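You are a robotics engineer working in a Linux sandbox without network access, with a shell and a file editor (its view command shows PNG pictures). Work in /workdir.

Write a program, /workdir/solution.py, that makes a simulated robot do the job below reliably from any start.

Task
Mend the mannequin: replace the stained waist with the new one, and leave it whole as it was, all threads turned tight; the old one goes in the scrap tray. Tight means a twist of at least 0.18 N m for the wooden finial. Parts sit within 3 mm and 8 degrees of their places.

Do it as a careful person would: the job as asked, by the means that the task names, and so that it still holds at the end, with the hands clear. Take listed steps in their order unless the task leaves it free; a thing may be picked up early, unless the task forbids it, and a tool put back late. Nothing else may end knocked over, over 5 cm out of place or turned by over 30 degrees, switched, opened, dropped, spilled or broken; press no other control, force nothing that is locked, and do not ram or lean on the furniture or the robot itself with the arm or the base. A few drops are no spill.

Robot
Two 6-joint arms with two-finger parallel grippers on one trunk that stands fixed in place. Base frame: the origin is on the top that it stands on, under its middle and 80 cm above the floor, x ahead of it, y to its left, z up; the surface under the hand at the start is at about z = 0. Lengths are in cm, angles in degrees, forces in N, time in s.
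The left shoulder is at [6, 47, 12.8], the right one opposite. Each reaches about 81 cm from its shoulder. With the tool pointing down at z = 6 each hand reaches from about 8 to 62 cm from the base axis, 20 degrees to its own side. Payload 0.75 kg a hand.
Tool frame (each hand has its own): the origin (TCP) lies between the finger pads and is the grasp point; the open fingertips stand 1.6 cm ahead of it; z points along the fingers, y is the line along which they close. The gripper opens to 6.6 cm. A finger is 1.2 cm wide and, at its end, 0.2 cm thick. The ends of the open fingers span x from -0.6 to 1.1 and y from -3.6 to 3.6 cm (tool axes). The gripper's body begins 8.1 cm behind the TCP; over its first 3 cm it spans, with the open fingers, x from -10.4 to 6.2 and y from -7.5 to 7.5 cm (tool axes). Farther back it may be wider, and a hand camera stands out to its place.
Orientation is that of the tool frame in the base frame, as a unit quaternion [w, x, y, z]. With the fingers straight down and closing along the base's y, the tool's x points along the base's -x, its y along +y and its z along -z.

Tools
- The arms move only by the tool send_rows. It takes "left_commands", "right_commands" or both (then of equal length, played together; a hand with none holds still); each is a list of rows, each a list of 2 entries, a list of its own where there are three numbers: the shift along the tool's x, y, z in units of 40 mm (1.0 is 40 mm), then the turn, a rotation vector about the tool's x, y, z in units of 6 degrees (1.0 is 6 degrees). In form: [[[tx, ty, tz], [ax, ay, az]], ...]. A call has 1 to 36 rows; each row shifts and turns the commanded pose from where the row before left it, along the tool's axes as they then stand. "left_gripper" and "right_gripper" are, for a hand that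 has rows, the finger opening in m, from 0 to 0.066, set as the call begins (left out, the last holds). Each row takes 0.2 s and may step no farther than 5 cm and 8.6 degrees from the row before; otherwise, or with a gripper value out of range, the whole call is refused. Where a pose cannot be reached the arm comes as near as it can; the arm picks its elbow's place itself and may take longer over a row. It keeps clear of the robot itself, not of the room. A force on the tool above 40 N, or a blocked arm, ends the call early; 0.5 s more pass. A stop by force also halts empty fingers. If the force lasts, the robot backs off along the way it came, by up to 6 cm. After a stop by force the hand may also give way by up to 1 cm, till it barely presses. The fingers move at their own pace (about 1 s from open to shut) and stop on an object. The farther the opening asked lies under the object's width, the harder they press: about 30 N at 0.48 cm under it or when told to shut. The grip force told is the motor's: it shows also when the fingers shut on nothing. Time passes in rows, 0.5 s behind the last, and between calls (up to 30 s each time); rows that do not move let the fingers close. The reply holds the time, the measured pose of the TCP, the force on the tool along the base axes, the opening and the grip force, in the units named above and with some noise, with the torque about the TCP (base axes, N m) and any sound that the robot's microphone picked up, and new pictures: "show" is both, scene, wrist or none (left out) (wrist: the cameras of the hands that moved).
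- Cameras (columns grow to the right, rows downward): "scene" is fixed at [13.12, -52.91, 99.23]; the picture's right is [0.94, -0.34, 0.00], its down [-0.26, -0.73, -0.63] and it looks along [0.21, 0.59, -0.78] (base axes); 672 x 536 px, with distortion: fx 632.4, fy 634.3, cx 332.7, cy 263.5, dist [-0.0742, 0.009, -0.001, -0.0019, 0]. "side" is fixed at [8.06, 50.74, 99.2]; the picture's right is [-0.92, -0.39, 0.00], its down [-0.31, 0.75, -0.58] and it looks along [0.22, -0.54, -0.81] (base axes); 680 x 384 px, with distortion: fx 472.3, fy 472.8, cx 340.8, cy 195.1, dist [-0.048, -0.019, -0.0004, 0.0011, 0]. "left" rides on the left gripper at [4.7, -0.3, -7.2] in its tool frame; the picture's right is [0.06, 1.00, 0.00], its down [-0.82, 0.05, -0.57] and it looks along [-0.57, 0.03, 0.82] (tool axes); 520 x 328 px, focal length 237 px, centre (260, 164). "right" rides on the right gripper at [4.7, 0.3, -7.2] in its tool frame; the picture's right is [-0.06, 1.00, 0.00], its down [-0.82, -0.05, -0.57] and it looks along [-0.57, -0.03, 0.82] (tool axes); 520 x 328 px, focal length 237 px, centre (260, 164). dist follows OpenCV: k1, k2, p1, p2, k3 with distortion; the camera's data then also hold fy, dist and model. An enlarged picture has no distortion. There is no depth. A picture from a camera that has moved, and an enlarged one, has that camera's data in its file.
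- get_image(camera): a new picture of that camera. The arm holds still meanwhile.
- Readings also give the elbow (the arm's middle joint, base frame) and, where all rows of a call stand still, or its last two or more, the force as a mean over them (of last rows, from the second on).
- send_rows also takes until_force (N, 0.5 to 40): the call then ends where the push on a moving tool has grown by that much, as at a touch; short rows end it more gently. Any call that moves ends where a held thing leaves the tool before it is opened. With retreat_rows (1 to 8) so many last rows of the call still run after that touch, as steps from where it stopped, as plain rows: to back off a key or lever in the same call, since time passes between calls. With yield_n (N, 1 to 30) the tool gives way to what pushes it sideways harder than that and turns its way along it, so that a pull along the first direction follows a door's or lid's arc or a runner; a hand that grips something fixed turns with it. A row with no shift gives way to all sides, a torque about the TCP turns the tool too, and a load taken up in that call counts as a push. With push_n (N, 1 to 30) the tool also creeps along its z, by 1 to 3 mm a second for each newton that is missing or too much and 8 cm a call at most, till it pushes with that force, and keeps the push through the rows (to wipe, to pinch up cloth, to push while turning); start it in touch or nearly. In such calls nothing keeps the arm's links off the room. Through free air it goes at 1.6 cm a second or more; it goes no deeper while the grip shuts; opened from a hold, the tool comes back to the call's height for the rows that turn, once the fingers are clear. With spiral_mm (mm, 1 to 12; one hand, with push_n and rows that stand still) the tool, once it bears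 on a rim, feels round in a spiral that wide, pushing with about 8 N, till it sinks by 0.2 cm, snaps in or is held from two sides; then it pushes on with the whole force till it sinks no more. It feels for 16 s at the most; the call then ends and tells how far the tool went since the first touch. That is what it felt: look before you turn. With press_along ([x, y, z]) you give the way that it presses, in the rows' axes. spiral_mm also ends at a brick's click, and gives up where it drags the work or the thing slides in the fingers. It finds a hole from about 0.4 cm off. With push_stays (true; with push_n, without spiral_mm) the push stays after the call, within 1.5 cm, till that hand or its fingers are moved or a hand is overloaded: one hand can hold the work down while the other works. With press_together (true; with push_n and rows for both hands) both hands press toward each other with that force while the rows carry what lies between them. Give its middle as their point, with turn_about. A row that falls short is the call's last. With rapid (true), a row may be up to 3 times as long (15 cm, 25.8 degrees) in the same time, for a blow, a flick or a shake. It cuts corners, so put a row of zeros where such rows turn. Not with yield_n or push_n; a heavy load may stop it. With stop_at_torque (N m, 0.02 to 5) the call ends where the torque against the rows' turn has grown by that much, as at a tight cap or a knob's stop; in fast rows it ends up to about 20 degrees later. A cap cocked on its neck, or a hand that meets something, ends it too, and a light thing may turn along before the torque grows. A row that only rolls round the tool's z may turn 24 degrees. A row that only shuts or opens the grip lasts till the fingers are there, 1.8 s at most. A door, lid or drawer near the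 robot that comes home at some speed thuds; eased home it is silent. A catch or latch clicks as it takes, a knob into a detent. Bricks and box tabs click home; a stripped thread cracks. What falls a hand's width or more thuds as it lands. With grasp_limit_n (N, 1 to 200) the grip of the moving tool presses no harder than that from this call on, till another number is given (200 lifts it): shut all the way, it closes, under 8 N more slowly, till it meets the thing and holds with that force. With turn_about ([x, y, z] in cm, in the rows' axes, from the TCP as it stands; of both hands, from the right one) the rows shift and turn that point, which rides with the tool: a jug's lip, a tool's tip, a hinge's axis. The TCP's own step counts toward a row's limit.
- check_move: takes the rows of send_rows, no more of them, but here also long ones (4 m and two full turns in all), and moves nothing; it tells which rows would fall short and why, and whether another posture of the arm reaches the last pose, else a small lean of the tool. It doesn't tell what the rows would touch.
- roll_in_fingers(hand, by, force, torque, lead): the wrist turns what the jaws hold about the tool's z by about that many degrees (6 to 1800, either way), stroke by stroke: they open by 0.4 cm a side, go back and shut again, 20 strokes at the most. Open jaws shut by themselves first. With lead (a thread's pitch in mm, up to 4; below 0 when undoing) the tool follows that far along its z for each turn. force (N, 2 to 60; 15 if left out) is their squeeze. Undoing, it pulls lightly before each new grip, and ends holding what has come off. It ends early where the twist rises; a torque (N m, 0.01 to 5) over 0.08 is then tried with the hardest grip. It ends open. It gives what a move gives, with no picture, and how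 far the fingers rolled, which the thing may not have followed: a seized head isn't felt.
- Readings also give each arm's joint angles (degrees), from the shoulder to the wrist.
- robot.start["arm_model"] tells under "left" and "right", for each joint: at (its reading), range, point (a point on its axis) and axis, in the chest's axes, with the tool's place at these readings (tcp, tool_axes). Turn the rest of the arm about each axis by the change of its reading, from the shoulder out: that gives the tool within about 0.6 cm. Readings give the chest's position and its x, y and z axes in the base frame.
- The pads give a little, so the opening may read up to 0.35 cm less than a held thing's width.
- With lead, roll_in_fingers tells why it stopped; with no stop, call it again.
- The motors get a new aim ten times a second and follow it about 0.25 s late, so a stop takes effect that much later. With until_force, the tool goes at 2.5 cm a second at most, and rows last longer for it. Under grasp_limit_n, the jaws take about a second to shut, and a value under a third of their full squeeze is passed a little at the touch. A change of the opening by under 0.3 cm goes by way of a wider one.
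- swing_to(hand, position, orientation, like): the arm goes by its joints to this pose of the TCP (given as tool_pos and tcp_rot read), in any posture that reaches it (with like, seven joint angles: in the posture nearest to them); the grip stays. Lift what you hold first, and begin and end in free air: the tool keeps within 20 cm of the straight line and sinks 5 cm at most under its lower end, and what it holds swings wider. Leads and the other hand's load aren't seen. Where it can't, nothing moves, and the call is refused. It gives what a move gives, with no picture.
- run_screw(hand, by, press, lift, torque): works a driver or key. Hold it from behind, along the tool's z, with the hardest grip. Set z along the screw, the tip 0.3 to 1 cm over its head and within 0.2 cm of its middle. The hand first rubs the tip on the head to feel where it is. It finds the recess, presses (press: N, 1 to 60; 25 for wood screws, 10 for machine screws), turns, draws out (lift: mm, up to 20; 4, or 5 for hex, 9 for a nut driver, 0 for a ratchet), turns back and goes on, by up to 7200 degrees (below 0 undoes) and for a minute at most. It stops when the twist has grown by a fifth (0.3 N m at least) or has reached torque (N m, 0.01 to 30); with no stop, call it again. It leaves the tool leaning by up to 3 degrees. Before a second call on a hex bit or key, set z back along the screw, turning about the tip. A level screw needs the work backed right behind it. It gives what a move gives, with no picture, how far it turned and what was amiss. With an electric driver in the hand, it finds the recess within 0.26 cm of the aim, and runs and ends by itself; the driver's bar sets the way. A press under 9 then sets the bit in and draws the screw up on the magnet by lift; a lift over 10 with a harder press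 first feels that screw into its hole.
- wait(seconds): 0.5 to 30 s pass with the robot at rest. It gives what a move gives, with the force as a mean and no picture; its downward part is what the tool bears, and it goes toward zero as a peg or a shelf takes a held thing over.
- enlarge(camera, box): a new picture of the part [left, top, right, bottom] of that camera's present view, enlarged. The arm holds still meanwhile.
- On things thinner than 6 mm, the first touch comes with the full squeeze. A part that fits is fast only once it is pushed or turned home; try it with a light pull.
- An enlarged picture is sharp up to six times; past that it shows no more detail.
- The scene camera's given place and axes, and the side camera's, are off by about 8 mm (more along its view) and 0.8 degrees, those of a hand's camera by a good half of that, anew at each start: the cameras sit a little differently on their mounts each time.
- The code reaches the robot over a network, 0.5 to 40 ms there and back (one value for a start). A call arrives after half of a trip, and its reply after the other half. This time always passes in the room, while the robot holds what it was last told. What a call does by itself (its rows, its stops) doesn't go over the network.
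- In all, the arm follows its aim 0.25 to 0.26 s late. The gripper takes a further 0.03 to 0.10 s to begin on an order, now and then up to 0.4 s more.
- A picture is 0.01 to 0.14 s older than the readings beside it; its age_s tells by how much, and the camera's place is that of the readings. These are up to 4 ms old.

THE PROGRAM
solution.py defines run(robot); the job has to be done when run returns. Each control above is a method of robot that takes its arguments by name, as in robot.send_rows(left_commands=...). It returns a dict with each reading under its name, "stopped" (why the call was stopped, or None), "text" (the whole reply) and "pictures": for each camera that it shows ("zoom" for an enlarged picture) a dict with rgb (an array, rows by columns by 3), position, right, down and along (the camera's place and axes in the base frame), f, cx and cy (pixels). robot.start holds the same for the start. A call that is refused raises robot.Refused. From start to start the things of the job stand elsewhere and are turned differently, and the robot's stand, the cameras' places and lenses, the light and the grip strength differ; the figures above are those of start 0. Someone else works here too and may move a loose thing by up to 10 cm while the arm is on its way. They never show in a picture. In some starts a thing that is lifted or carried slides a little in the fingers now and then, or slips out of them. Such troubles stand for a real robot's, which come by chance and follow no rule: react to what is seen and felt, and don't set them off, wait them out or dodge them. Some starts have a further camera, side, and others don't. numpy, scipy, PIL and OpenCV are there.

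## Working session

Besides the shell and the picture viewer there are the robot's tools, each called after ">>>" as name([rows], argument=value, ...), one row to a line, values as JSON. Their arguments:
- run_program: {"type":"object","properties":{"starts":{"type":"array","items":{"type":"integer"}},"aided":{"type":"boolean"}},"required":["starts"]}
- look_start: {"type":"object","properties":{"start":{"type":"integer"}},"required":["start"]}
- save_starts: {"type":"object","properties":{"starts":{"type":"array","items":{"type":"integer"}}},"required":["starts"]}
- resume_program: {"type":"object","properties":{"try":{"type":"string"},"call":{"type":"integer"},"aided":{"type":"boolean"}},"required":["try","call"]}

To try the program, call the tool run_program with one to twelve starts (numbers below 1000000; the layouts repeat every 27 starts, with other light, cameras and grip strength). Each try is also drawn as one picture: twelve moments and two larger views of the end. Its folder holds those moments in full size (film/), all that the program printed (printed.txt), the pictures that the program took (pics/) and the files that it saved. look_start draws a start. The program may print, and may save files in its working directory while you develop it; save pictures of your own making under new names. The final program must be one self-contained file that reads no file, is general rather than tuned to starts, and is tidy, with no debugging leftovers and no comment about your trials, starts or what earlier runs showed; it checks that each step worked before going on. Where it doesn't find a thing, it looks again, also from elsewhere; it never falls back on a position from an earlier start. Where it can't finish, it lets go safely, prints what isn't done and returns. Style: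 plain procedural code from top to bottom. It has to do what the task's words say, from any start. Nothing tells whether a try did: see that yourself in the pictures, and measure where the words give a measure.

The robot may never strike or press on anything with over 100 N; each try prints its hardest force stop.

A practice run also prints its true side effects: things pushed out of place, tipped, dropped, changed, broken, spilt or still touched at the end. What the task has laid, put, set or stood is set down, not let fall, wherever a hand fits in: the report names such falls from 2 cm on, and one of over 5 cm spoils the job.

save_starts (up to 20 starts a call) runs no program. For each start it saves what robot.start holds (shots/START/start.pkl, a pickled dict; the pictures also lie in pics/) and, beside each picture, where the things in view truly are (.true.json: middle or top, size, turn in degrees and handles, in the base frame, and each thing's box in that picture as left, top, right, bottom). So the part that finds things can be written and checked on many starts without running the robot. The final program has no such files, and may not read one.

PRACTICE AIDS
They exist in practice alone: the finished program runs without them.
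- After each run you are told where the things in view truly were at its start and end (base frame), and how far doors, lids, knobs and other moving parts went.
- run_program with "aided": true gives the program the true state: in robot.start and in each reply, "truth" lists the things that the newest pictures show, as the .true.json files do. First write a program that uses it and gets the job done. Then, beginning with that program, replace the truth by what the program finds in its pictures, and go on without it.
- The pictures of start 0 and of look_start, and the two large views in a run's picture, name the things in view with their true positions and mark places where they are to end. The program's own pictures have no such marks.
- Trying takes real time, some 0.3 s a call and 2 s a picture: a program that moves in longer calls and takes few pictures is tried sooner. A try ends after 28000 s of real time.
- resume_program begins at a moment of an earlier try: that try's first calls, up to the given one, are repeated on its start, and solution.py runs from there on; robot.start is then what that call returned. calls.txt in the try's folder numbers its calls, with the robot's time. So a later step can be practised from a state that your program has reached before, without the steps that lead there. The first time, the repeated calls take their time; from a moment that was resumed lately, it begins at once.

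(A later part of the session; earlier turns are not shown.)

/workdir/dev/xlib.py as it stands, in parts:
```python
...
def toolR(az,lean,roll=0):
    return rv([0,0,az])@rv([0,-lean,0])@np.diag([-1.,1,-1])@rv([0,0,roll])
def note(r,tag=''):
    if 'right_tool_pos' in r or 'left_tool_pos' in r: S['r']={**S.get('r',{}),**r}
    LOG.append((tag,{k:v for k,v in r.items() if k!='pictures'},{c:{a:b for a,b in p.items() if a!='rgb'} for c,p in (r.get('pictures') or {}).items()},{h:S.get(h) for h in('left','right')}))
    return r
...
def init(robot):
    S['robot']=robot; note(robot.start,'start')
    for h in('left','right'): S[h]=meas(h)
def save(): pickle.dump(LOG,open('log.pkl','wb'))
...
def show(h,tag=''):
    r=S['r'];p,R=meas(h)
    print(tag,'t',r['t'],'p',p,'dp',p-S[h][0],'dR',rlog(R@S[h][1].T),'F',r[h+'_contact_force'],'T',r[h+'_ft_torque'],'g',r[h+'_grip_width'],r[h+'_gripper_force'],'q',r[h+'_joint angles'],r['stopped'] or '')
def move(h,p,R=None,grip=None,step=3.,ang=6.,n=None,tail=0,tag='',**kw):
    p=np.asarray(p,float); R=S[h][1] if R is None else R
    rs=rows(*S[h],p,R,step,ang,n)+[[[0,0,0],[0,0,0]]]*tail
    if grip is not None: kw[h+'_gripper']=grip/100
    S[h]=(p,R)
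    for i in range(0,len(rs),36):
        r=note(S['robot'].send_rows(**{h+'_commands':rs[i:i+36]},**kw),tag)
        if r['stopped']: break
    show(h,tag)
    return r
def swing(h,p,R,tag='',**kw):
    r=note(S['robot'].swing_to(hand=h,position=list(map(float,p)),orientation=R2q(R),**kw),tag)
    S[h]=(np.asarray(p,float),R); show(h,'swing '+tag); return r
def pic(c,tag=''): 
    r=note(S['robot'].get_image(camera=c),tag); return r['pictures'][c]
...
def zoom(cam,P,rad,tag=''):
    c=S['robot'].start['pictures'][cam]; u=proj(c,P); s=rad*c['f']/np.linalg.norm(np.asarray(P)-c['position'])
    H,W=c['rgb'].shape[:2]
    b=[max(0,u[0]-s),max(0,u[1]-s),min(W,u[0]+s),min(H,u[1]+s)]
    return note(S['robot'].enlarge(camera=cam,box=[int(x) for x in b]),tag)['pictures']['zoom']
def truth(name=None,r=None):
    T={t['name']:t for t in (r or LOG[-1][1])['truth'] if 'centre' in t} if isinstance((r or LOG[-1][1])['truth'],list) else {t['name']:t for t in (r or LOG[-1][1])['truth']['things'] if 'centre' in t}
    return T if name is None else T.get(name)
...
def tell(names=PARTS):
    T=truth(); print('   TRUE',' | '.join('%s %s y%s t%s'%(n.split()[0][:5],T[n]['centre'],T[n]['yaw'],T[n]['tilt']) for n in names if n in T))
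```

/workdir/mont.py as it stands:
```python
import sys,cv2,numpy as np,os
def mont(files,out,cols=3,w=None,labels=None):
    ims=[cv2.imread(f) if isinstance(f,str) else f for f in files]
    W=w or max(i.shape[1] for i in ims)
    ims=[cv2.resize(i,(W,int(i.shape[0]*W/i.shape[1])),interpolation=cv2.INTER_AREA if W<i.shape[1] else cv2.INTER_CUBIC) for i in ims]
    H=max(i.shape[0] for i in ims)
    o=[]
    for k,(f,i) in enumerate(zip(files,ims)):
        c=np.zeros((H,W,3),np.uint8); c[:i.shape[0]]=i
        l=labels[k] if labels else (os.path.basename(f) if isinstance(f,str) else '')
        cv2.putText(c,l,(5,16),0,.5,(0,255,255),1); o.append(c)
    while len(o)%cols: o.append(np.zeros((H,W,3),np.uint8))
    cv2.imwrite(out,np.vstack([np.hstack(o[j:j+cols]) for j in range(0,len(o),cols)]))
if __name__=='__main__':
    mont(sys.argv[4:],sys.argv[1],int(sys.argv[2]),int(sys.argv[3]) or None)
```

>>> run_program(starts=[0], aided=true)

```text
start 0: the program ran to its end; ended at 21 s after 28 calls; force stops 0; side effects: none; picture: runs/005_start0/film.png
truly, at the start (base frame, cm): mannequin stand middle [32.0, -4.0, 13.0], turned -90.0 degrees; hip section middle [32.0, -4.0, 7.8], turned -90.0 degrees; waist middle [48.0, -23.3, 2.0], turned 91.0 degrees; bust section middle [31.8, -4.0, 17.3], turned -90.0 degrees; shoulder section middle [32.0, -4.0, 21.2], turned -90.0 degrees; neck section middle [32.0, -4.0, 23.7], turned -90.0 degrees; wooden finial middle [32.0, -4.0, 26.5], turned -90.0 degrees; stained waist middle [32.0, -4.0, 12.8], turned -90.0 degrees; scrap tray top [36.0, 18.0, 0.4], turned -90.0 degrees; yellow tailor chalk middle [37.6, -56.2, 0.4], turned -70.0 degrees; green tape measure middle [25.6, -61.0, 0.2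], its own corners [[21.7, -54.7, 0.0], [27.1, -51.8, 0.0], [25.3, -52.3, 0.0], [19.9, -55.3, 0.0]], 97% lying open; curved ruler middle [47.7, 42.6, 0.1], turned -97.0 degrees; pattern weight middle [38.0, -68.0, 2.0], turned -90.0 degrees; spare part board middle [36.0, -25.0, 0.7], turned -90.0 degrees; scrap tray middle [36.0, 18.0, 1.5], turned -90.0 degrees; pattern weight middle [40.0, -76.5, 2.0], turned -90.0 degrees
truly, at the end (base frame, cm): mannequin stand middle [32.0, -4.0, 13.0], turned -90.0 degrees; hip section middle [32.0, -4.0, 7.8], turned -90.0 degrees; waist middle [48.0, -23.3, 2.0], turned 91.0 degrees; bust section middle [31.8, -4.0, 17.3], turned -90.0 degrees; shoulder section middle [32.0, -4.0, 21.2], turned -90.0 degrees; neck section middle [32.0, -4.0, 23.7], turned -90.0 degrees; wooden finial middle [32.0, -4.0, 26.5], turned -90.0 degrees; stained waist middle [32.0, -4.0, 12.8], turned -90.0 degrees; scrap tray top [36.0, 18.0, 0.4], turned -90.0 degrees; spare part board middle [36.0, -25.0, 0.7], turned -90.0 degrees; curved ruler middle [47.7, 42.6, 0.1], turned -97.0 degrees; scrap tray middle [36.0, 18.0, 1.5], turned -90.0 degrees; mannequin leaflet middle [67.2, -4.0, 13.3], turned -90.0 degrees
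, 56.8, 0.0, 113.0, 6.8] 
back t 10.4 p [ 30.71 -46.78  32.45] dp [ 0.65  0.27 -0.03] dR [0.12 0.   0.11] F [6.7, 1.3, 4.8] T [0.05, -0.24, 0.05] g 6.6 0.1 q [0.5, -17.9, 0.0, 90.0, 0.0, 108.7, 0.2] 
t: 10.4
left_tool_pos: [30.08, 47.03, 32.5]
left_tcp_rot: [-0.006, 0.001, 1.0, 0.0]
left_contact_force: [-0.9, 0.3, -0.9]
left_ft_torque: [0.04, -0.08, 0.03]
left_grip_width: 6.6
left_gripper_force: 0.1
left_joint angles: [-0.1, -19.0, 0.0, 90.8, 0.0, 108.9, -0.2]
left_elbow: [1.8, 46.99, 43.09]
right_tool_pos: [30.71, -46.78, 32.45]
right_tcp_rot: [-0.006, -0.002, 1.0, 0.0]
right_contact_force: [6.7, 1.3, 4.8]
right_ft_torque: [0.05, -0.24, 0.05]
right_grip_width: 6.6
right_gripper_force: 0.1
right_joint angles: [0.5, -17.9, 0.0, 90.0, 0.0, 108.7, 0.2]
right_elbow: [2.39, -46.99, 43.19]
right joints allow a turn about the tool's z of: [170.0, -170.0]
chest position: [-0.0, -0.01, 12.8]
chest axes: [[1.0, 0.0, 0.0], [0.0, 1.0, 0.0], [0.0, 0.0, 1.0]]
still t 11.8 p [ 30.64 -46.8   32.37] dp [ 0.58  0.25 -0.11] dR [0.12 0.11 0.11] F [6.8, 0.3, 4.3] T [0.04, -0.2, 0.0] g 6.6 0.2 q [0.5, -18.0, 0.0, 90.2, 0.0, 108.7, 0.2] 
 t 16.0 p [ 31.95 -16.22  25.41] dp [-0.05 -0.22 -0.59] dR [-1.03  0.2  -0.35] F [-6.7, -2.5, -2.5] T [-0.06, -0.1, -0.11] g 6.6 0.1 q [27.8, -10.8, 0.0, 115.6, 62.4, 58.6, -88.8] 
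view t 16.9 p [ 31.9  -16.09  20.08] dp [-0.1  -0.09  0.08] dR [-0.49 -0.74  0.32] F [1.5, 0.0, 3.8] T [-0.03, 0.04, 0.19] g 6.6 0.0 q [27.9, -7.0, 0.0, 122.8, 69.7, 54.1, -102.3] 
 t 18.6 p [ 26.08 -14.39  25.21] dp [ 0.08  0.   -0.79] dR [-1.15  0.77 -0.12] F [2.1, 2.6, -0.1] T [-0.14, 0.17, 0.0] g 6.6 0.0 q [57.2, -26.4, 0.0, 129.3, 7.4, 18.7, -8.4] 
view t 19.6 p [ 26.09 -14.28  20.2 ] dp [0.09 0.11 0.2 ] dR [-0.62 -0.65 -0.1 ] F [0.8, 0.4, 4.4] T [-0.13, 0.07, 0.02] g 6.6 0.1 q [57.7, -22.8, 0.0, 137.4, 14.7, 5.8, -16.5] 
 t 20.4 p [ 26.07 -14.27  20.16] dp [ 4.46 -4.27 -5.84] dR [-0.47 -0.17 29.67] F [0.2, -0.6, 4.6] T [-0.19, 0.12, 0.06] g 6.6 0.1 q [57.7, -22.7, 0.0, 137.5, 14.8, 5.7, -16.2] 
view t 21.3 p [ 25.89 -14.07  18.46] dp [ 4.28 -4.07 -1.54] dR [-0.64 -0.32 29.54] F [1.5, 0.4, 3.3] T [-0.13, 0.19, 0.05] g 6.6 0.1 q [58.6, -20.8, 0.0, 139.6, 18.4, 1.6, -19.5] 
   TRUE manne [32.0, -4.0, 13.0] y-90.0 t0 | hip [32.0, -4.0, 7.8] y-90.0 t0 | stain [32.0, -4.0, 12.8] y-90.0 t0 | waist [48.0, -23.3, 2.0] y91.0 t0 | bust [31.8, -4.0, 17.3] y-90.0 t0 | shoul [32.0, -4.0, 21.2] y-90.0 t0 | neck [32.0, -4.0, 23.7] y-90.0 t0 | woode [32.0, -4.0, 26.5] y-90.0 t0
```

```bash
cd /workdir; R=runs/005_start0; head -12 $R/printed.txt; ls $R $R/pics | head -40; cat $R/calls.txt | cut -c1-200 | tail -12; python3 mont.py v/a.png 3 0 $R/pics/*_right.png $R/pics/*zoom.png
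```

```text
   TRUE manne [32.0, -4.0, 13.0] y-90.0 t0 | hip [32.0, -4.0, 7.8] y-90.0 t0 | stain [32.0, -4.0, 12.8] y-90.0 t0 | waist [48.0, -23.3, 2.0] y91.0 t0 | bust [31.8, -4.0, 17.3] y-90.0 t0 | shoul [32.0, -4.0, 21.2] y-90.0 t0 | neck [32.0, -4.0, 23.7] y-90.0 t0 | woode [32.0, -4.0, 26.5] y-90.0 t0
out t 1.8 p [ 45.02 -42.16  32.35] dp [-0.04 -0.11 -0.13] dR [ 0.11  0.46 -0.12] F [-9.6, -1.5, -8.0] T [0.01, -0.17, -0.02] g 6.6 0.0 q [7.0, 11.8, 0.0, 56.0, 0.2, 113.4, 7.0] 
back t 3.5 p [ 30.16 -47.08  32.59] dp [ 0.1  -0.03  0.11] dR [ 0.23  0.   -0.  ] F [5.7, 0.3, 4.6] T [0.06, -0.27, 0.01] g 6.6 0.0 q [-0.2, -18.9, 0.0, 90.5, 0.1, 109.1, -0.4] 
out t 5.2 p [ 44.58 -42.19  32.36] dp [-0.48 -0.14 -0.12] dR [-0.    0.46 -0.  ] F [-10.0, -0.7, -7.9] T [0.02, -0.18, 0.01] g 6.6 0.0 q [7.1, 10.7, 0.0, 57.5, 0.0, 113.0, 6.9] 
back t 7.0 p [ 30.36 -47.04  32.57] dp [0.3  0.01 0.09] dR [ 0.11  0.   -0.  ] F [5.7, 0.5, 4.1] T [0.04, -0.23, -0.02] g 6.6 0.0 q [-0.1, -18.5, 0.0, 90.2, 0.0, 109.0, -0.3] 
out t 8.7 p [ 44.93 -42.23  32.22] dp [-0.13 -0.18 -0.26] dR [-0.    0.46 -0.  ] F [-9.5, -1.0, -8.3] T [0.05, -0.21, 0.04] g 6.6 0.0 q [7.0, 11.4, 0.0, 56.8, 0.0, 113.0, 6.8] 
back t 10.4 p [ 30.71 -46.78  32.45] dp [ 0.65  0.27 -0.03] dR [0.12 0.   0.11] F [6.7, 1.3, 4.8] T [0.05, -0.24, 0.05] g 6.6 0.1 q [0.5, -17.9, 0.0, 90.0, 0.0, 108.7, 0.2] 
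t: 10.4
left_tool_pos: [30.08, 47.03, 32.5]
left_tcp_rot: [-0.006, 0.001, 1.0, 0.0]
left_contact_force: [-0.9, 0.3, -0.9]
left_ft_torque: [0.04, -0.08, 0.03]
runs/005_start0:
calls.txt
film
film.png
log.pkl
pics
printed.txt
solution.py

runs/005_start0/pics:
000_left.json
000_left.png
000_right.json
000_right.png
000_scene.json
000_scene.png
000_side.json
000_side.png
013_right.json
013_right.png
014_zoom.json
014_zoom.png
015_zoom.json
015_zoom.png
016_zoom.json
016_zoom.png
017_zoom.json
017_zoom.png
020_right.json
020_right.png
021_zoom.json
021_zoom.png
022_zoom.json
022_zoom.png
023_zoom.json
023_zoom.png
024_zoom.json
024_zoom.png
028_right.json
028_right.png
17 19.6 s get_image
18 19.6 s enlarge
19 19.6 s enlarge
20 19.7 s enlarge
21 19.7 s enlarge
22 20.4 s send_rows
23 21.3 s send_rows
24 21.4 s get_image
25 21.4 s enlarge
26 21.4 s enlarge
27 21.4 s enlarge
28 21.5 s enlarge
```

View /workdir/v/a.png

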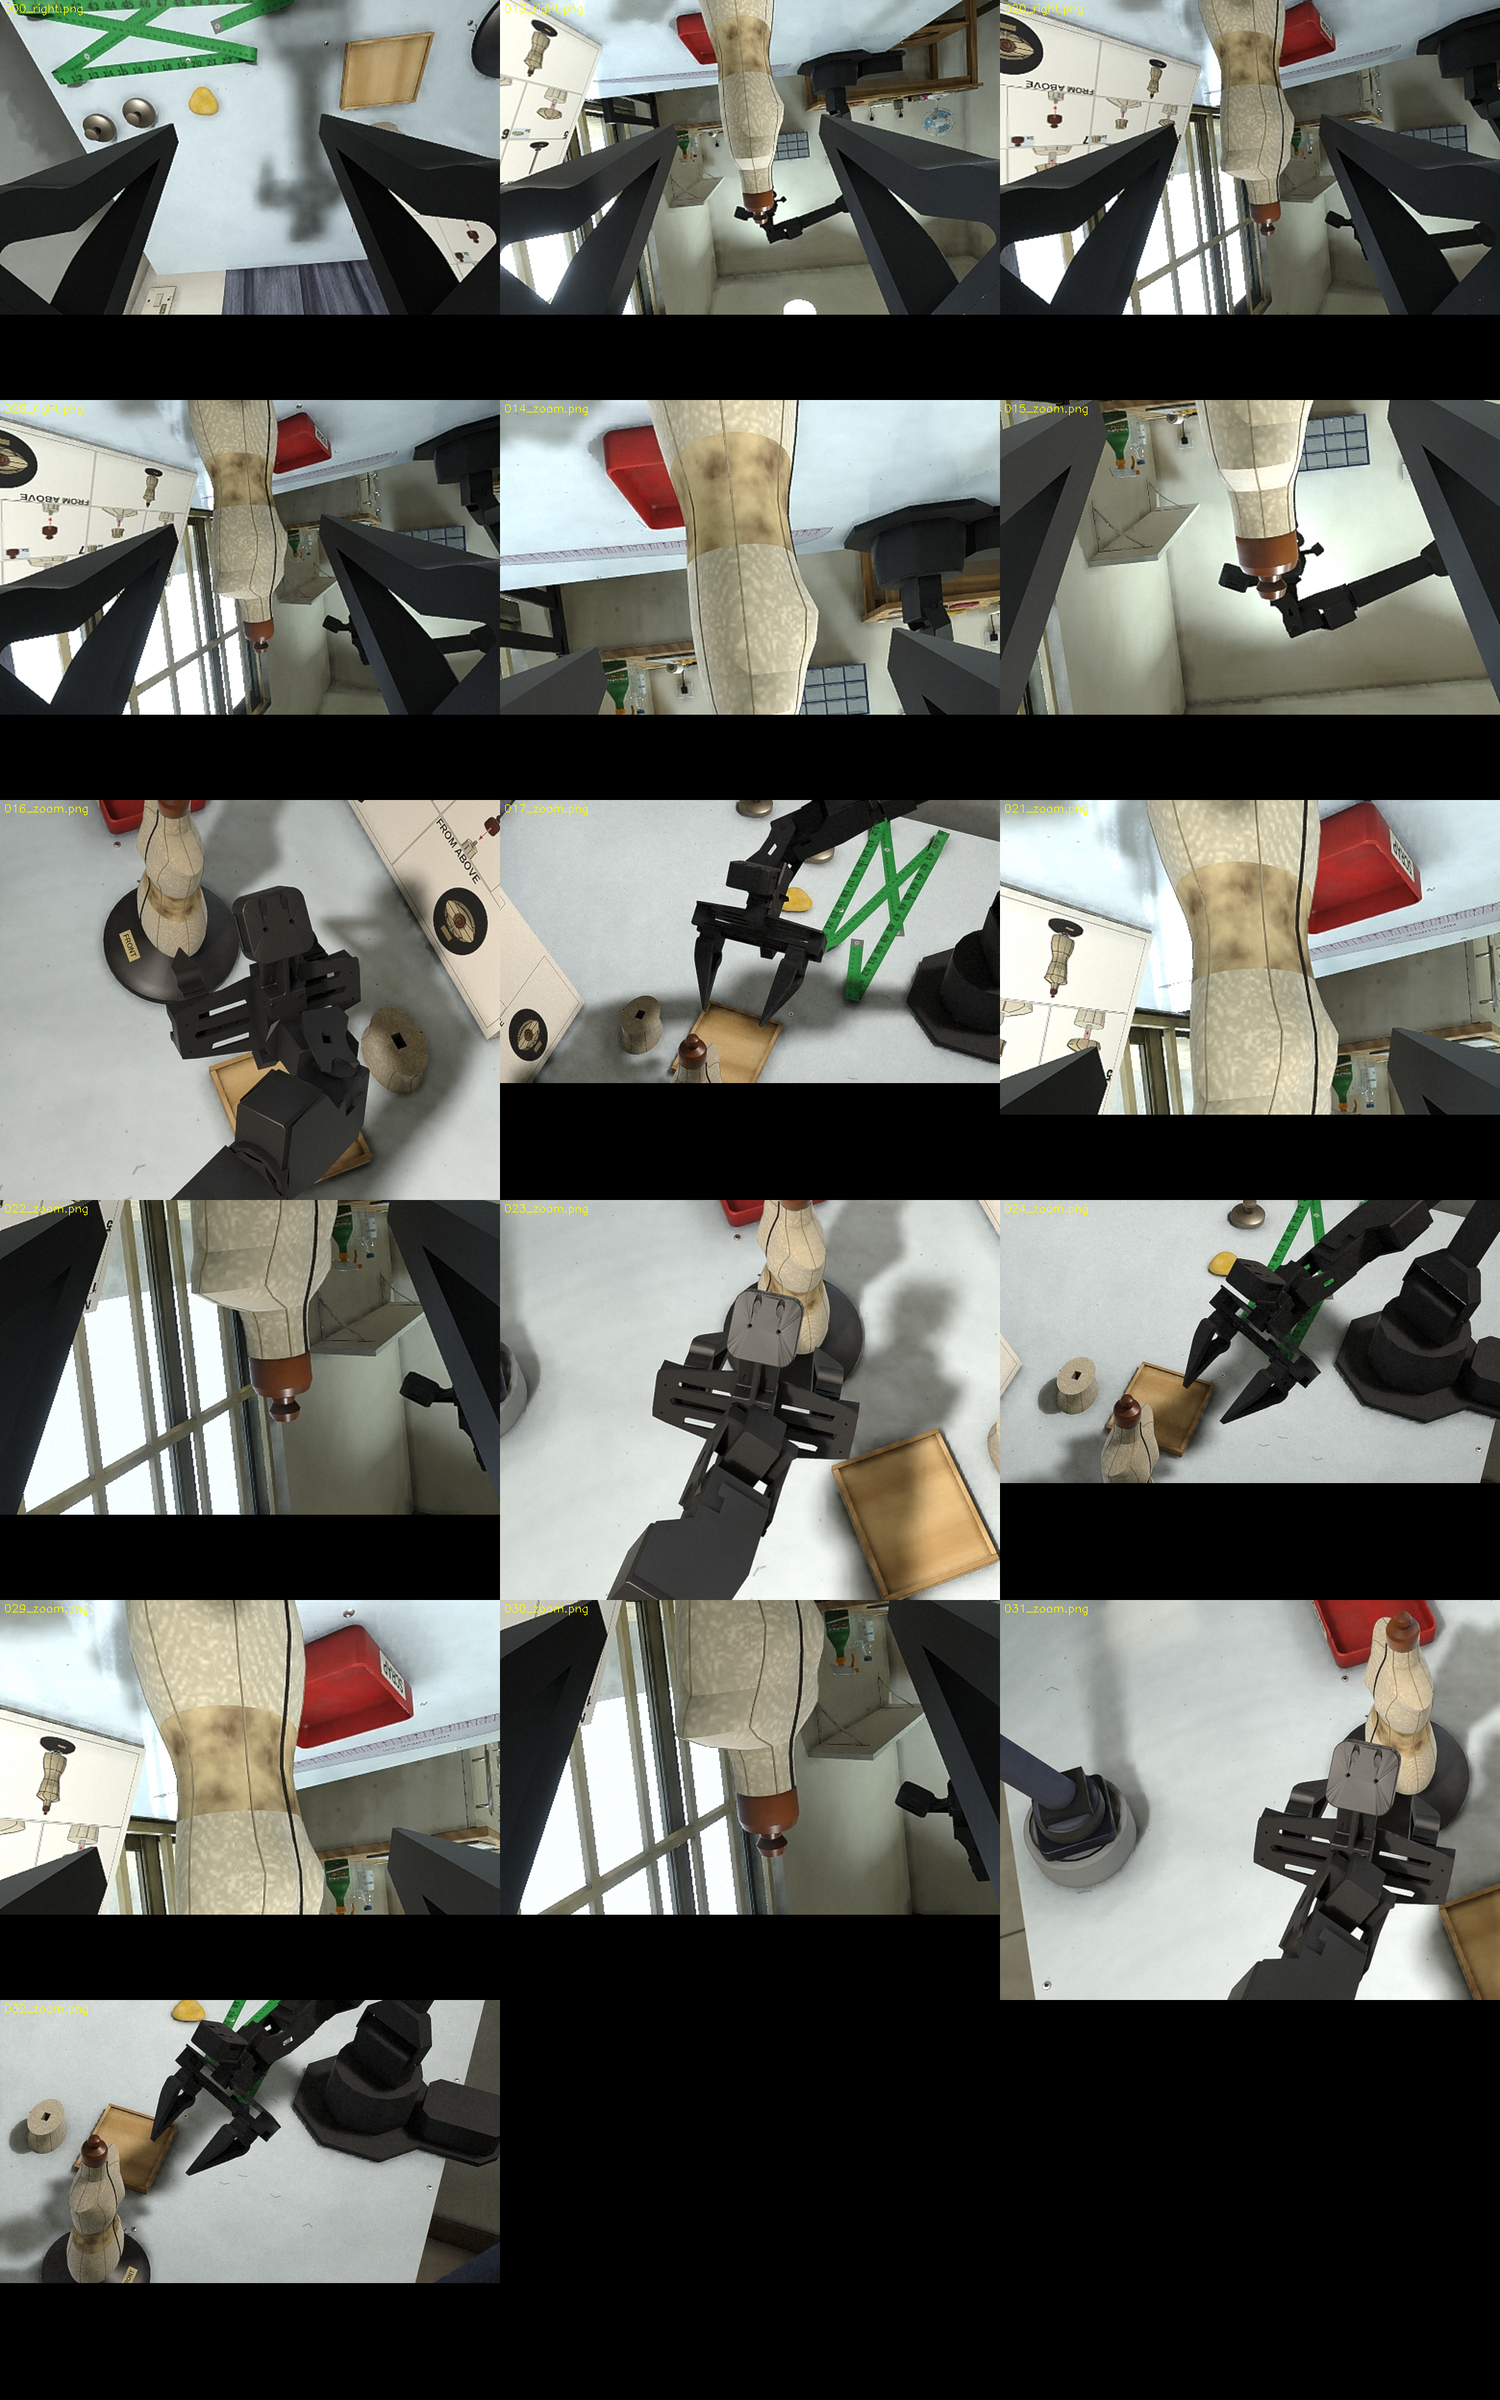

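```bash
cd /workdir; cat > dev/e2.py <<'EOF'
def txt(r): print('   >>',[l for l in r['text'].split('\n') if not l.startswith(('left','right_','t:','chest'))])
def run(robot):
    init(robot); tell()
    m=np.array(truth('mannequin stand')['centre']); 
    h='right'
    az=np.degrees(np.arctan2(m[1]+47,m[0]-6))
    P=np.array([m[0],m[1],32.5])
    r=move(h,P,toolR(az,0),tag='above'); txt(r)
    pic(h); zoom('side',P-[0,0,4],5); zoom('scene',P-[0,0,4],5)
    P[2]=26.9
    r=move(h,P,step=1.5,tail=2,tag='down'); txt(r)
    pic(h); zoom('side',P,5); zoom('scene',P,5); tell()
    r=note(robot.roll_in_fingers(hand=h,by=-360,force=15,lead=-1.5)); show(h,'roll'); txt(r)
    pic(h); zoom('side',P,5); zoom('scene',P,5); tell()
    r=note(robot.roll_in_fingers(hand=h,by=-1440,force=15,lead=-1.5)); show(h,'roll'); txt(r)
    pic(h); zoom('side',P,5); zoom('scene',P,5); tell()
    save()
EOF
cat dev/xlib.py dev/e2.py > solution.py
```

```text
(no output)
```

>>> run_program(starts=[1], aided=true)

```text
start 1: the program ran to its end; ended at 12 s after 16 calls; force stops 0; side effects: none; picture: runs/006_start1/film.png
truly, at the start (base frame, cm): mannequin stand middle [20.9, -5.8, 13.0], turned -63.0 degrees; hip section middle [20.9, -5.8, 7.8], turned -63.0 degrees; waist middle [39.3, -7.9, 2.0], turned -3.0 degrees; bust section middle [20.7, -5.9, 17.3], turned -63.0 degrees; shoulder section middle [20.9, -5.8, 21.2], turned -63.0 degrees; neck section middle [20.9, -5.8, 23.7], turned -63.0 degrees; wooden finial middle [20.9, -5.8, 26.5], turned -63.0 degrees; stained waist middle [20.9, -5.8, 12.8], turned -63.0 degrees; scrap tray top [36.0, 18.0, 0.4], turned -90.0 degrees; yellow tailor chalk middle [37.6, -56.2, 0.4], turned -70.0 degrees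; green tape measure middle [25.6, -61.0, 0.2], its own corners [[21.7, -54.7, 0.0], [27.1, -51.8, 0.0], [25.3, -52.3, 0.0], [19.9, -55.3, 0.0]], 97% lying open; curved ruler middle [47.7, 42.6, 0.1], turned -97.0 degrees; pattern weight middle [38.0, -68.0, 2.0], turned -90.0 degrees; spare part board middle [36.0, -25.0, 0.7], turned -90.0 degrees; scrap tray middle [36.0, 18.0, 1.5], turned -90.0 degrees; pattern weight middle [40.0, -76.5, 2.0], turned -90.0 degrees
truly, at the end (base frame, cm): mannequin stand middle [20.9, -5.8, 13.0], turned -63.0 degrees; hip section middle [20.9, -5.8, 7.8], turned -63.0 degrees; waist middle [39.3, -7.9, 2.0], turned -3.0 degrees; bust section middle [20.7, -5.9, 17.3], turned -63.0 degrees; shoulder section middle [20.9, -5.8, 21.2], turned -63.0 degrees; neck section middle [20.9, -5.8, 23.7], turned -63.0 degrees; wooden finial middle [20.9, -5.8, 26.5], turned -63.0 degrees; stained waist middle [20.9, -5.8, 12.8], turned -63.0 degrees; scrap tray top [36.0, 18.0, 0.4], turned -90.0 degrees; curved ruler middle [47.7, 42.6, 0.1], turned -97.0 degrees; spare part board middle [36.0, -25.0, 0.7], turned -90.0 degrees; scrap tray middle [36.0, 18.0, 1.5], turned -90.0 degrees
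   TRUE manne [20.9, -5.8, 13.0] y-63.0 t0 | hip [20.9, -5.8, 7.8] y-63.0 t0 | stain [20.9, -5.8, 12.8] y-63.0 t0 | waist [39.3, -7.9, 2.0] y-3.0 t0 | bust [20.7, -5.9, 17.3] y-63.0 t0 | shoul [20.9, -5.8, 21.2] y-63.0 t0 | neck [20.9, -5.8, 23.7] y-63.0 t0 | woode [20.9, -5.8, 26.5] y-63.0 t0
above t 3.6 p [20.99 -5.72 32.31] dp [ 0.09  0.08 -0.19] dR [-1.11 -0.22 -0.23] F [-3.2, -8.3, -6.2] T [0.03, 0.05, -0.01] g 6.6 0.0 q [70.3, 25.3, 0.0, 34.9, -0.7, 120.8, 0.0] 
   >> ["right joints allow a turn about the tool's z of: [170.0, -170.0]"]
down t 4.8 p [21.   -5.71 32.31] dp [0.1  0.09 5.41] dR [-1.11 -0.22 -0.23] F [-1.0, -4.0, -2.0] T [-0.16, 0.02, -0.04] g 6.6 0.1 q [70.3, 25.4, 0.0, 34.9, -0.7, 120.7, 0.0] 
   >> ["right joints allow a turn about the tool's z of: [170.0, -170.0]"]
   TRUE manne [20.9, -5.8, 13.0] y-63.0 t0 | hip [20.9, -5.8, 7.8] y-63.0 t0 | stain [20.9, -5.8, 12.8] y-63.0 t0 | waist [39.3, -7.9, 2.0] y-3.0 t0 | bust [20.7, -5.9, 17.3] y-63.0 t0 | shoul [20.9, -5.8, 21.2] y-63.0 t0 | neck [20.9, -5.8, 23.7] y-63.0 t0 | woode [20.9, -5.8, 26.5] y-63.0 t0
roll t 9.9 p [21.02 -5.68 32.3 ] dp [0.12 0.12 5.4 ] dR [-0.95 -0.25 -0.23] F [-1.5, -3.5, -2.3] T [-0.14, 0.05, 0.03] g 0.0 17.7 q [70.3, 25.4, 0.0, 34.8, -0.7, 120.7, 0.0] the jaws are shut, and hold nothing
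   >> ['fingers rolled: 0.0', 'strokes: 0', 'stopped: the jaws are shut, and hold nothing']
   TRUE manne [20.9, -5.8, 13.0] y-63.0 t0 | hip [20.9, -5.8, 7.8] y-63.0 t0 | stain [20.9, -5.8, 12.8] y-63.0 t0 | waist [39.3, -7.9, 2.0] y-3.0 t0 | bust [20.7, -5.9, 17.3] y-63.0 t0 | shoul [20.9, -5.8, 21.2] y-63.0 t0 | neck [20.9, -5.8, 23.7] y-63.0 t0 | woode [20.9, -5.8, 26.5] y-63.0 t0
roll t 12.0 p [21.03 -5.67 32.3 ] dp [0.13 0.13 5.4 ] dR [-0.95 -0.25 -0.23] F [-1.5, -4.1, -2.4] T [-0.1, 0.02, -0.01] g 0.0 17.7 q [70.3, 25.4, 0.0, 34.8, -0.7, 120.7, 0.0] the jaws are shut, and hold nothing
   >> ['fingers rolled: 0.0', 'strokes: 0', 'stopped: the jaws are shut, and hold nothing']
   TRUE manne [20.9, -5.8, 13.0] y-63.0 t0 | hip [20.9, -5.8, 7.8] y-63.0 t0 | stain [20.9, -5.8, 12.8] y-63.0 t0 | waist [39.3, -7.9, 2.0] y-3.0 t0 | bust [20.7, -5.9, 17.3] y-63.0 t0 | shoul [20.9, -5.8, 21.2] y-63.0 t0 | neck [20.9, -5.8, 23.7] y-63.0 t0 | woode [20.9, -5.8, 26.5] y-63.0 t0
```

```bash
cd /workdir; R=$(ls -d runs/* | tail -1); cat $R/printed.txt; python3 mont.py v/a.png 3 440 $(ls $R/pics/*.png | tail -n +5)
```

```text
   TRUE manne [20.9, -5.8, 13.0] y-63.0 t0 | hip [20.9, -5.8, 7.8] y-63.0 t0 | stain [20.9, -5.8, 12.8] y-63.0 t0 | waist [39.3, -7.9, 2.0] y-3.0 t0 | bust [20.7, -5.9, 17.3] y-63.0 t0 | shoul [20.9, -5.8, 21.2] y-63.0 t0 | neck [20.9, -5.8, 23.7] y-63.0 t0 | woode [20.9, -5.8, 26.5] y-63.0 t0
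above t 3.6 p [20.99 -5.72 32.31] dp [ 0.09  0.08 -0.19] dR [-1.11 -0.22 -0.23] F [-3.2, -8.3, -6.2] T [0.03, 0.05, -0.01] g 6.6 0.0 q [70.3, 25.3, 0.0, 34.9, -0.7, 120.8, 0.0] 
   >> ["right joints allow a turn about the tool's z of: [170.0, -170.0]"]
down t 4.8 p [21.   -5.71 32.31] dp [0.1  0.09 5.41] dR [-1.11 -0.22 -0.23] F [-1.0, -4.0, -2.0] T [-0.16, 0.02, -0.04] g 6.6 0.1 q [70.3, 25.4, 0.0, 34.9, -0.7, 120.7, 0.0] 
   >> ["right joints allow a turn about the tool's z of: [170.0, -170.0]"]
   TRUE manne [20.9, -5.8, 13.0] y-63.0 t0 | hip [20.9, -5.8, 7.8] y-63.0 t0 | stain [20.9, -5.8, 12.8] y-63.0 t0 | waist [39.3, -7.9, 2.0] y-3.0 t0 | bust [20.7, -5.9, 17.3] y-63.0 t0 | shoul [20.9, -5.8, 21.2] y-63.0 t0 | neck [20.9, -5.8, 23.7] y-63.0 t0 | woode [20.9, -5.8, 26.5] y-63.0 t0
roll t 9.9 p [21.02 -5.68 32.3 ] dp [0.12 0.12 5.4 ] dR [-0.95 -0.25 -0.23] F [-1.5, -3.5, -2.3] T [-0.14, 0.05, 0.03] g 0.0 17.7 q [70.3, 25.4, 0.0, 34.8, -0.7, 120.7, 0.0] the jaws are shut, and hold nothing
   >> ['fingers rolled: 0.0', 'strokes: 0', 'stopped: the jaws are shut, and hold nothing']
   TRUE manne [20.9, -5.8, 13.0] y-63.0 t0 | hip [20.9, -5.8, 7.8] y-63.0 t0 | stain [20.9, -5.8, 12.8] y-63.0 t0 | waist [39.3, -7.9, 2.0] y-3.0 t0 | bust [20.7, -5.9, 17.3] y-63.0 t0 | shoul [20.9, -5.8, 21.2] y-63.0 t0 | neck [20.9, -5.8, 23.7] y-63.0 t0 | woode [20.9, -5.8, 26.5] y-63.0 t0
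roll t 12.0 p [21.03 -5.67 32.3 ] dp [0.13 0.13 5.4 ] dR [-0.95 -0.25 -0.23] F [-1.5, -4.1, -2.4] T [-0.1, 0.02, -0.01] g 0.0 17.7 q [70.3, 25.4, 0.0, 34.8, -0.7, 120.7, 0.0] the jaws are shut, and hold nothing
   >> ['fingers rolled: 0.0', 'strokes: 0', 'stopped: the jaws are shut, and hold nothing']
   TRUE manne [20.9, -5.8, 13.0] y-63.0 t0 | hip [20.9, -5.8, 7.8] y-63.0 t0 | stain [20.9, -5.8, 12.8] y-63.0 t0 | waist [39.3, -7.9, 2.0] y-3.0 t0 | bust [20.7, -5.9, 17.3] y-63.0 t0 | shoul [20.9, -5.8, 21.2] y-63.0 t0 | neck [20.9, -5.8, 23.7] y-63.0 t0 | woode [20.9, -5.8, 26.5] y-63.0 t0
```

View /workdir/v/a.png

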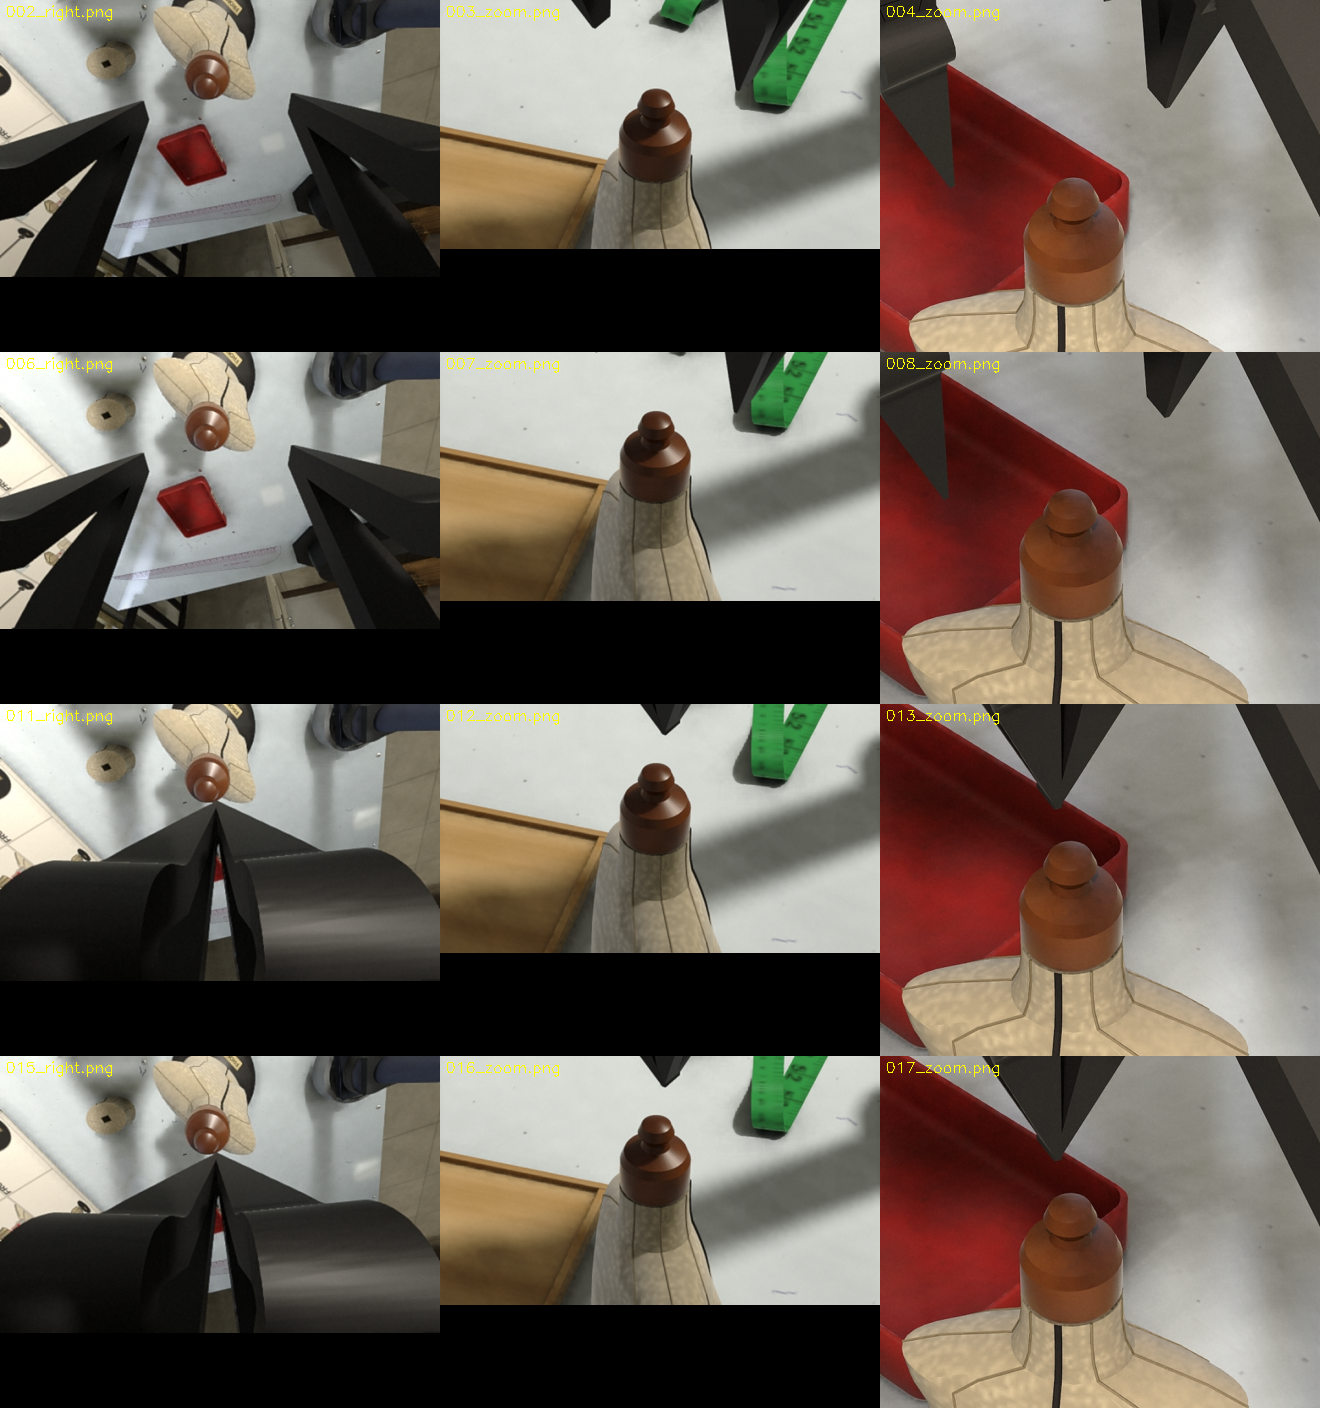

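```bash
cd /workdir; sed -i 's/p=np.asarray(p,float); R=S/p=np.array(p,float); R=S/; s/S\[h\]=(np.asarray(p,float),R)/S[h]=(np.array(p,float),R)/' dev/xlib.py; cat dev/xlib.py dev/e2.py > solution.py
```

```text
(no output)
```

>>> run_program(starts=[1], aided=true)

```text
start 1: the program ran to its end; ended at 80 s after 16 calls; force stops 0; side effects: none; picture: runs/007_start1/film.png
truly, at the start (base frame, cm): mannequin stand middle [20.9, -5.8, 13.0], turned -63.0 degrees; hip section middle [20.9, -5.8, 7.8], turned -63.0 degrees; waist middle [39.3, -7.9, 2.0], turned -3.0 degrees; bust section middle [20.7, -5.9, 17.3], turned -63.0 degrees; shoulder section middle [20.9, -5.8, 21.2], turned -63.0 degrees; neck section middle [20.9, -5.8, 23.7], turned -63.0 degrees; wooden finial middle [20.9, -5.8, 26.5], turned -63.0 degrees; stained waist middle [20.9, -5.8, 12.8], turned -63.0 degrees; scrap tray top [36.0, 18.0, 0.4], turned -90.0 degrees; yellow tailor chalk middle [37.6, -56.2, 0.4], turned -70.0 degrees; green tape measure middle [25.6, -61.0, 0.2], its own corners [[21.7, -54.7, 0.0], [27.1, -51.8, 0.0], [25.3, -52.3, 0.0], [19.9, -55.3, 0.0]], 97% lying open; curved ruler middle [47.7, 42.6, 0.1], turned -97.0 degrees; pattern weight middle [38.0, -68.0, 2.0], turned -90.0 degrees; spare part board middle [36.0, -25.0, 0.7], turned -90.0 degrees; scrap tray middle [36.0, 18.0, 1.5], turned -90.0 degrees; pattern weight middle [40.0, -76.5, 2.0], turned -90.0 degrees
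truly, at the end (base frame, cm): mannequin stand middle [21.9, -5.9, 13.0], turned -53.0 degrees; hip section middle [21.9, -5.9, 7.8], turned -53.0 degrees; waist middle [39.3, -7.9, 2.0], turned -3.0 degrees; bust section middle [21.8, -6.0, 17.3], turned -53.0 degrees; shoulder section middle [21.9, -5.8, 21.2], turned -53.0 degrees; neck section middle [22.0, -5.8, 23.7], turned -53.0 degrees; wooden finial middle [21.9, -5.9, 26.5], turned -47.0 degrees; stained waist middle [21.9, -5.9, 12.8], turned -53.0 degrees; scrap tray top [36.0, 18.0, 0.4], turned -90.0 degrees; curved ruler middle [47.7, 42.6, 0.1], turned -97.0 degrees; spare part board middle [36.0, -25.0, 0.7], turned -90.0 degrees; scrap tray middle [36.0, 18.0, 1.5], turned -90.0 degrees
   TRUE manne [20.9, -5.8, 13.0] y-63.0 t0 | hip [20.9, -5.8, 7.8] y-63.0 t0 | stain [20.9, -5.8, 12.8] y-63.0 t0 | waist [39.3, -7.9, 2.0] y-3.0 t0 | bust [20.7, -5.9, 17.3] y-63.0 t0 | shoul [20.9, -5.8, 21.2] y-63.0 t0 | neck [20.9, -5.8, 23.7] y-63.0 t0 | woode [20.9, -5.8, 26.5] y-63.0 t0
above t 3.6 p [21.03 -5.74 32.29] dp [ 0.13  0.06 -0.21] dR [-1.11 -0.22 -0.07] F [-3.6, -9.7, -7.2] T [-0.05, 0.07, -0.02] g 6.6 0.0 q [70.3, 25.2, 0.0, 35.1, -0.7, 120.6, -0.1] 
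   >> ["right joints allow a turn about the tool's z of: [170.0, -170.0]"]
down t 5.4 p [21.13 -5.45 25.9 ] dp [ 0.23  0.35 -1.  ] dR [-1.75 -0.11  0.19] F [4.4, 12.2, 4.9] T [-0.21, -0.02, -0.01] g 6.6 0.0 q [70.3, 19.4, 0.0, 57.7, -0.7, 104.7, -0.2] 
   >> ["right joints allow a turn about the tool's z of: [170.0, -170.0]"]
   TRUE manne [20.9, -5.8, 13.0] y-63.0 t0 | hip [20.9, -5.8, 7.8] y-63.0 t0 | stain [20.9, -5.8, 12.8] y-63.0 t0 | waist [39.3, -7.9, 2.0] y-3.0 t0 | bust [20.7, -5.9, 17.3] y-63.0 t0 | shoul [20.9, -5.8, 21.2] y-63.0 t0 | neck [20.9, -5.8, 23.7] y-63.0 t0 | woode [20.9, -5.8, 26.5] y-63.0 t0
roll t 75.1 p [22.29 -5.56 30.52] dp [1.39 0.24 3.62] dR [ -0.35   1.49 126.56] F [-2.1, -4.8, -5.7] T [0.17, -0.13, -0.05] g 6.6 0.0 q [68.6, 24.5, 0.0, 40.0, -0.3, 116.7, -128.2] the force on the tool changed by as much as was asked; the commanded pose is now the measured one
   >> ['stopped: the force on the tool changed by as much as was asked; the commanded pose is now the measured one', 'fingers rolled: -165.0', 'strokes: 5']
   TRUE manne [21.9, -5.9, 13.0] y-53.0 t0 | hip [21.9, -5.9, 7.8] y-53.0 t0 | stain [21.9, -5.9, 12.8] y-53.0 t0 | waist [39.3, -7.9, 2.0] y-3.0 t0 | bust [21.8, -6.0, 17.3] y-53.0 t0 | shoul [21.9, -5.8, 21.2] y-53.0 t0 | neck [22.0, -5.8, 23.7] y-53.0 t0 | woode [21.9, -5.9, 26.5] y-47.0 t0
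roll t 80.2 p [22.2  -5.51 30.52] dp [1.3  0.29 3.62] dR [ -0.15   1.45 126.67] F [-0.7, -3.3, -2.9] T [0.01, -0.08, -0.02] g 0.0 15.5 q [68.7, 24.5, 0.0, 40.2, 0.0, 116.5, -128.2] the jaws are shut, and hold nothing
   >> ['fingers rolled: 0.0', 'strokes: 0', 'stopped: the jaws are shut, and hold nothing']
   TRUE manne [21.9, -5.9, 13.0] y-53.0 t0 | hip [21.9, -5.9, 7.8] y-53.0 t0 | stain [21.9, -5.9, 12.8] y-53.0 t0 | waist [39.3, -7.9, 2.0] y-3.0 t0 | bust [21.8, -6.0, 17.3] y-53.0 t0 | shoul [21.9, -5.8, 21.2] y-53.0 t0 | neck [22.0, -5.8, 23.7] y-53.0 t0 | woode [21.9, -5.9, 26.5] y-47.0 t0
```

```bash
cd /workdir; R=$(ls -d runs/* | tail -1); python3 mont.py v/a.png 3 400 $(ls $R/pics/*.png | tail -n +8)
```

```text
(no output)
```

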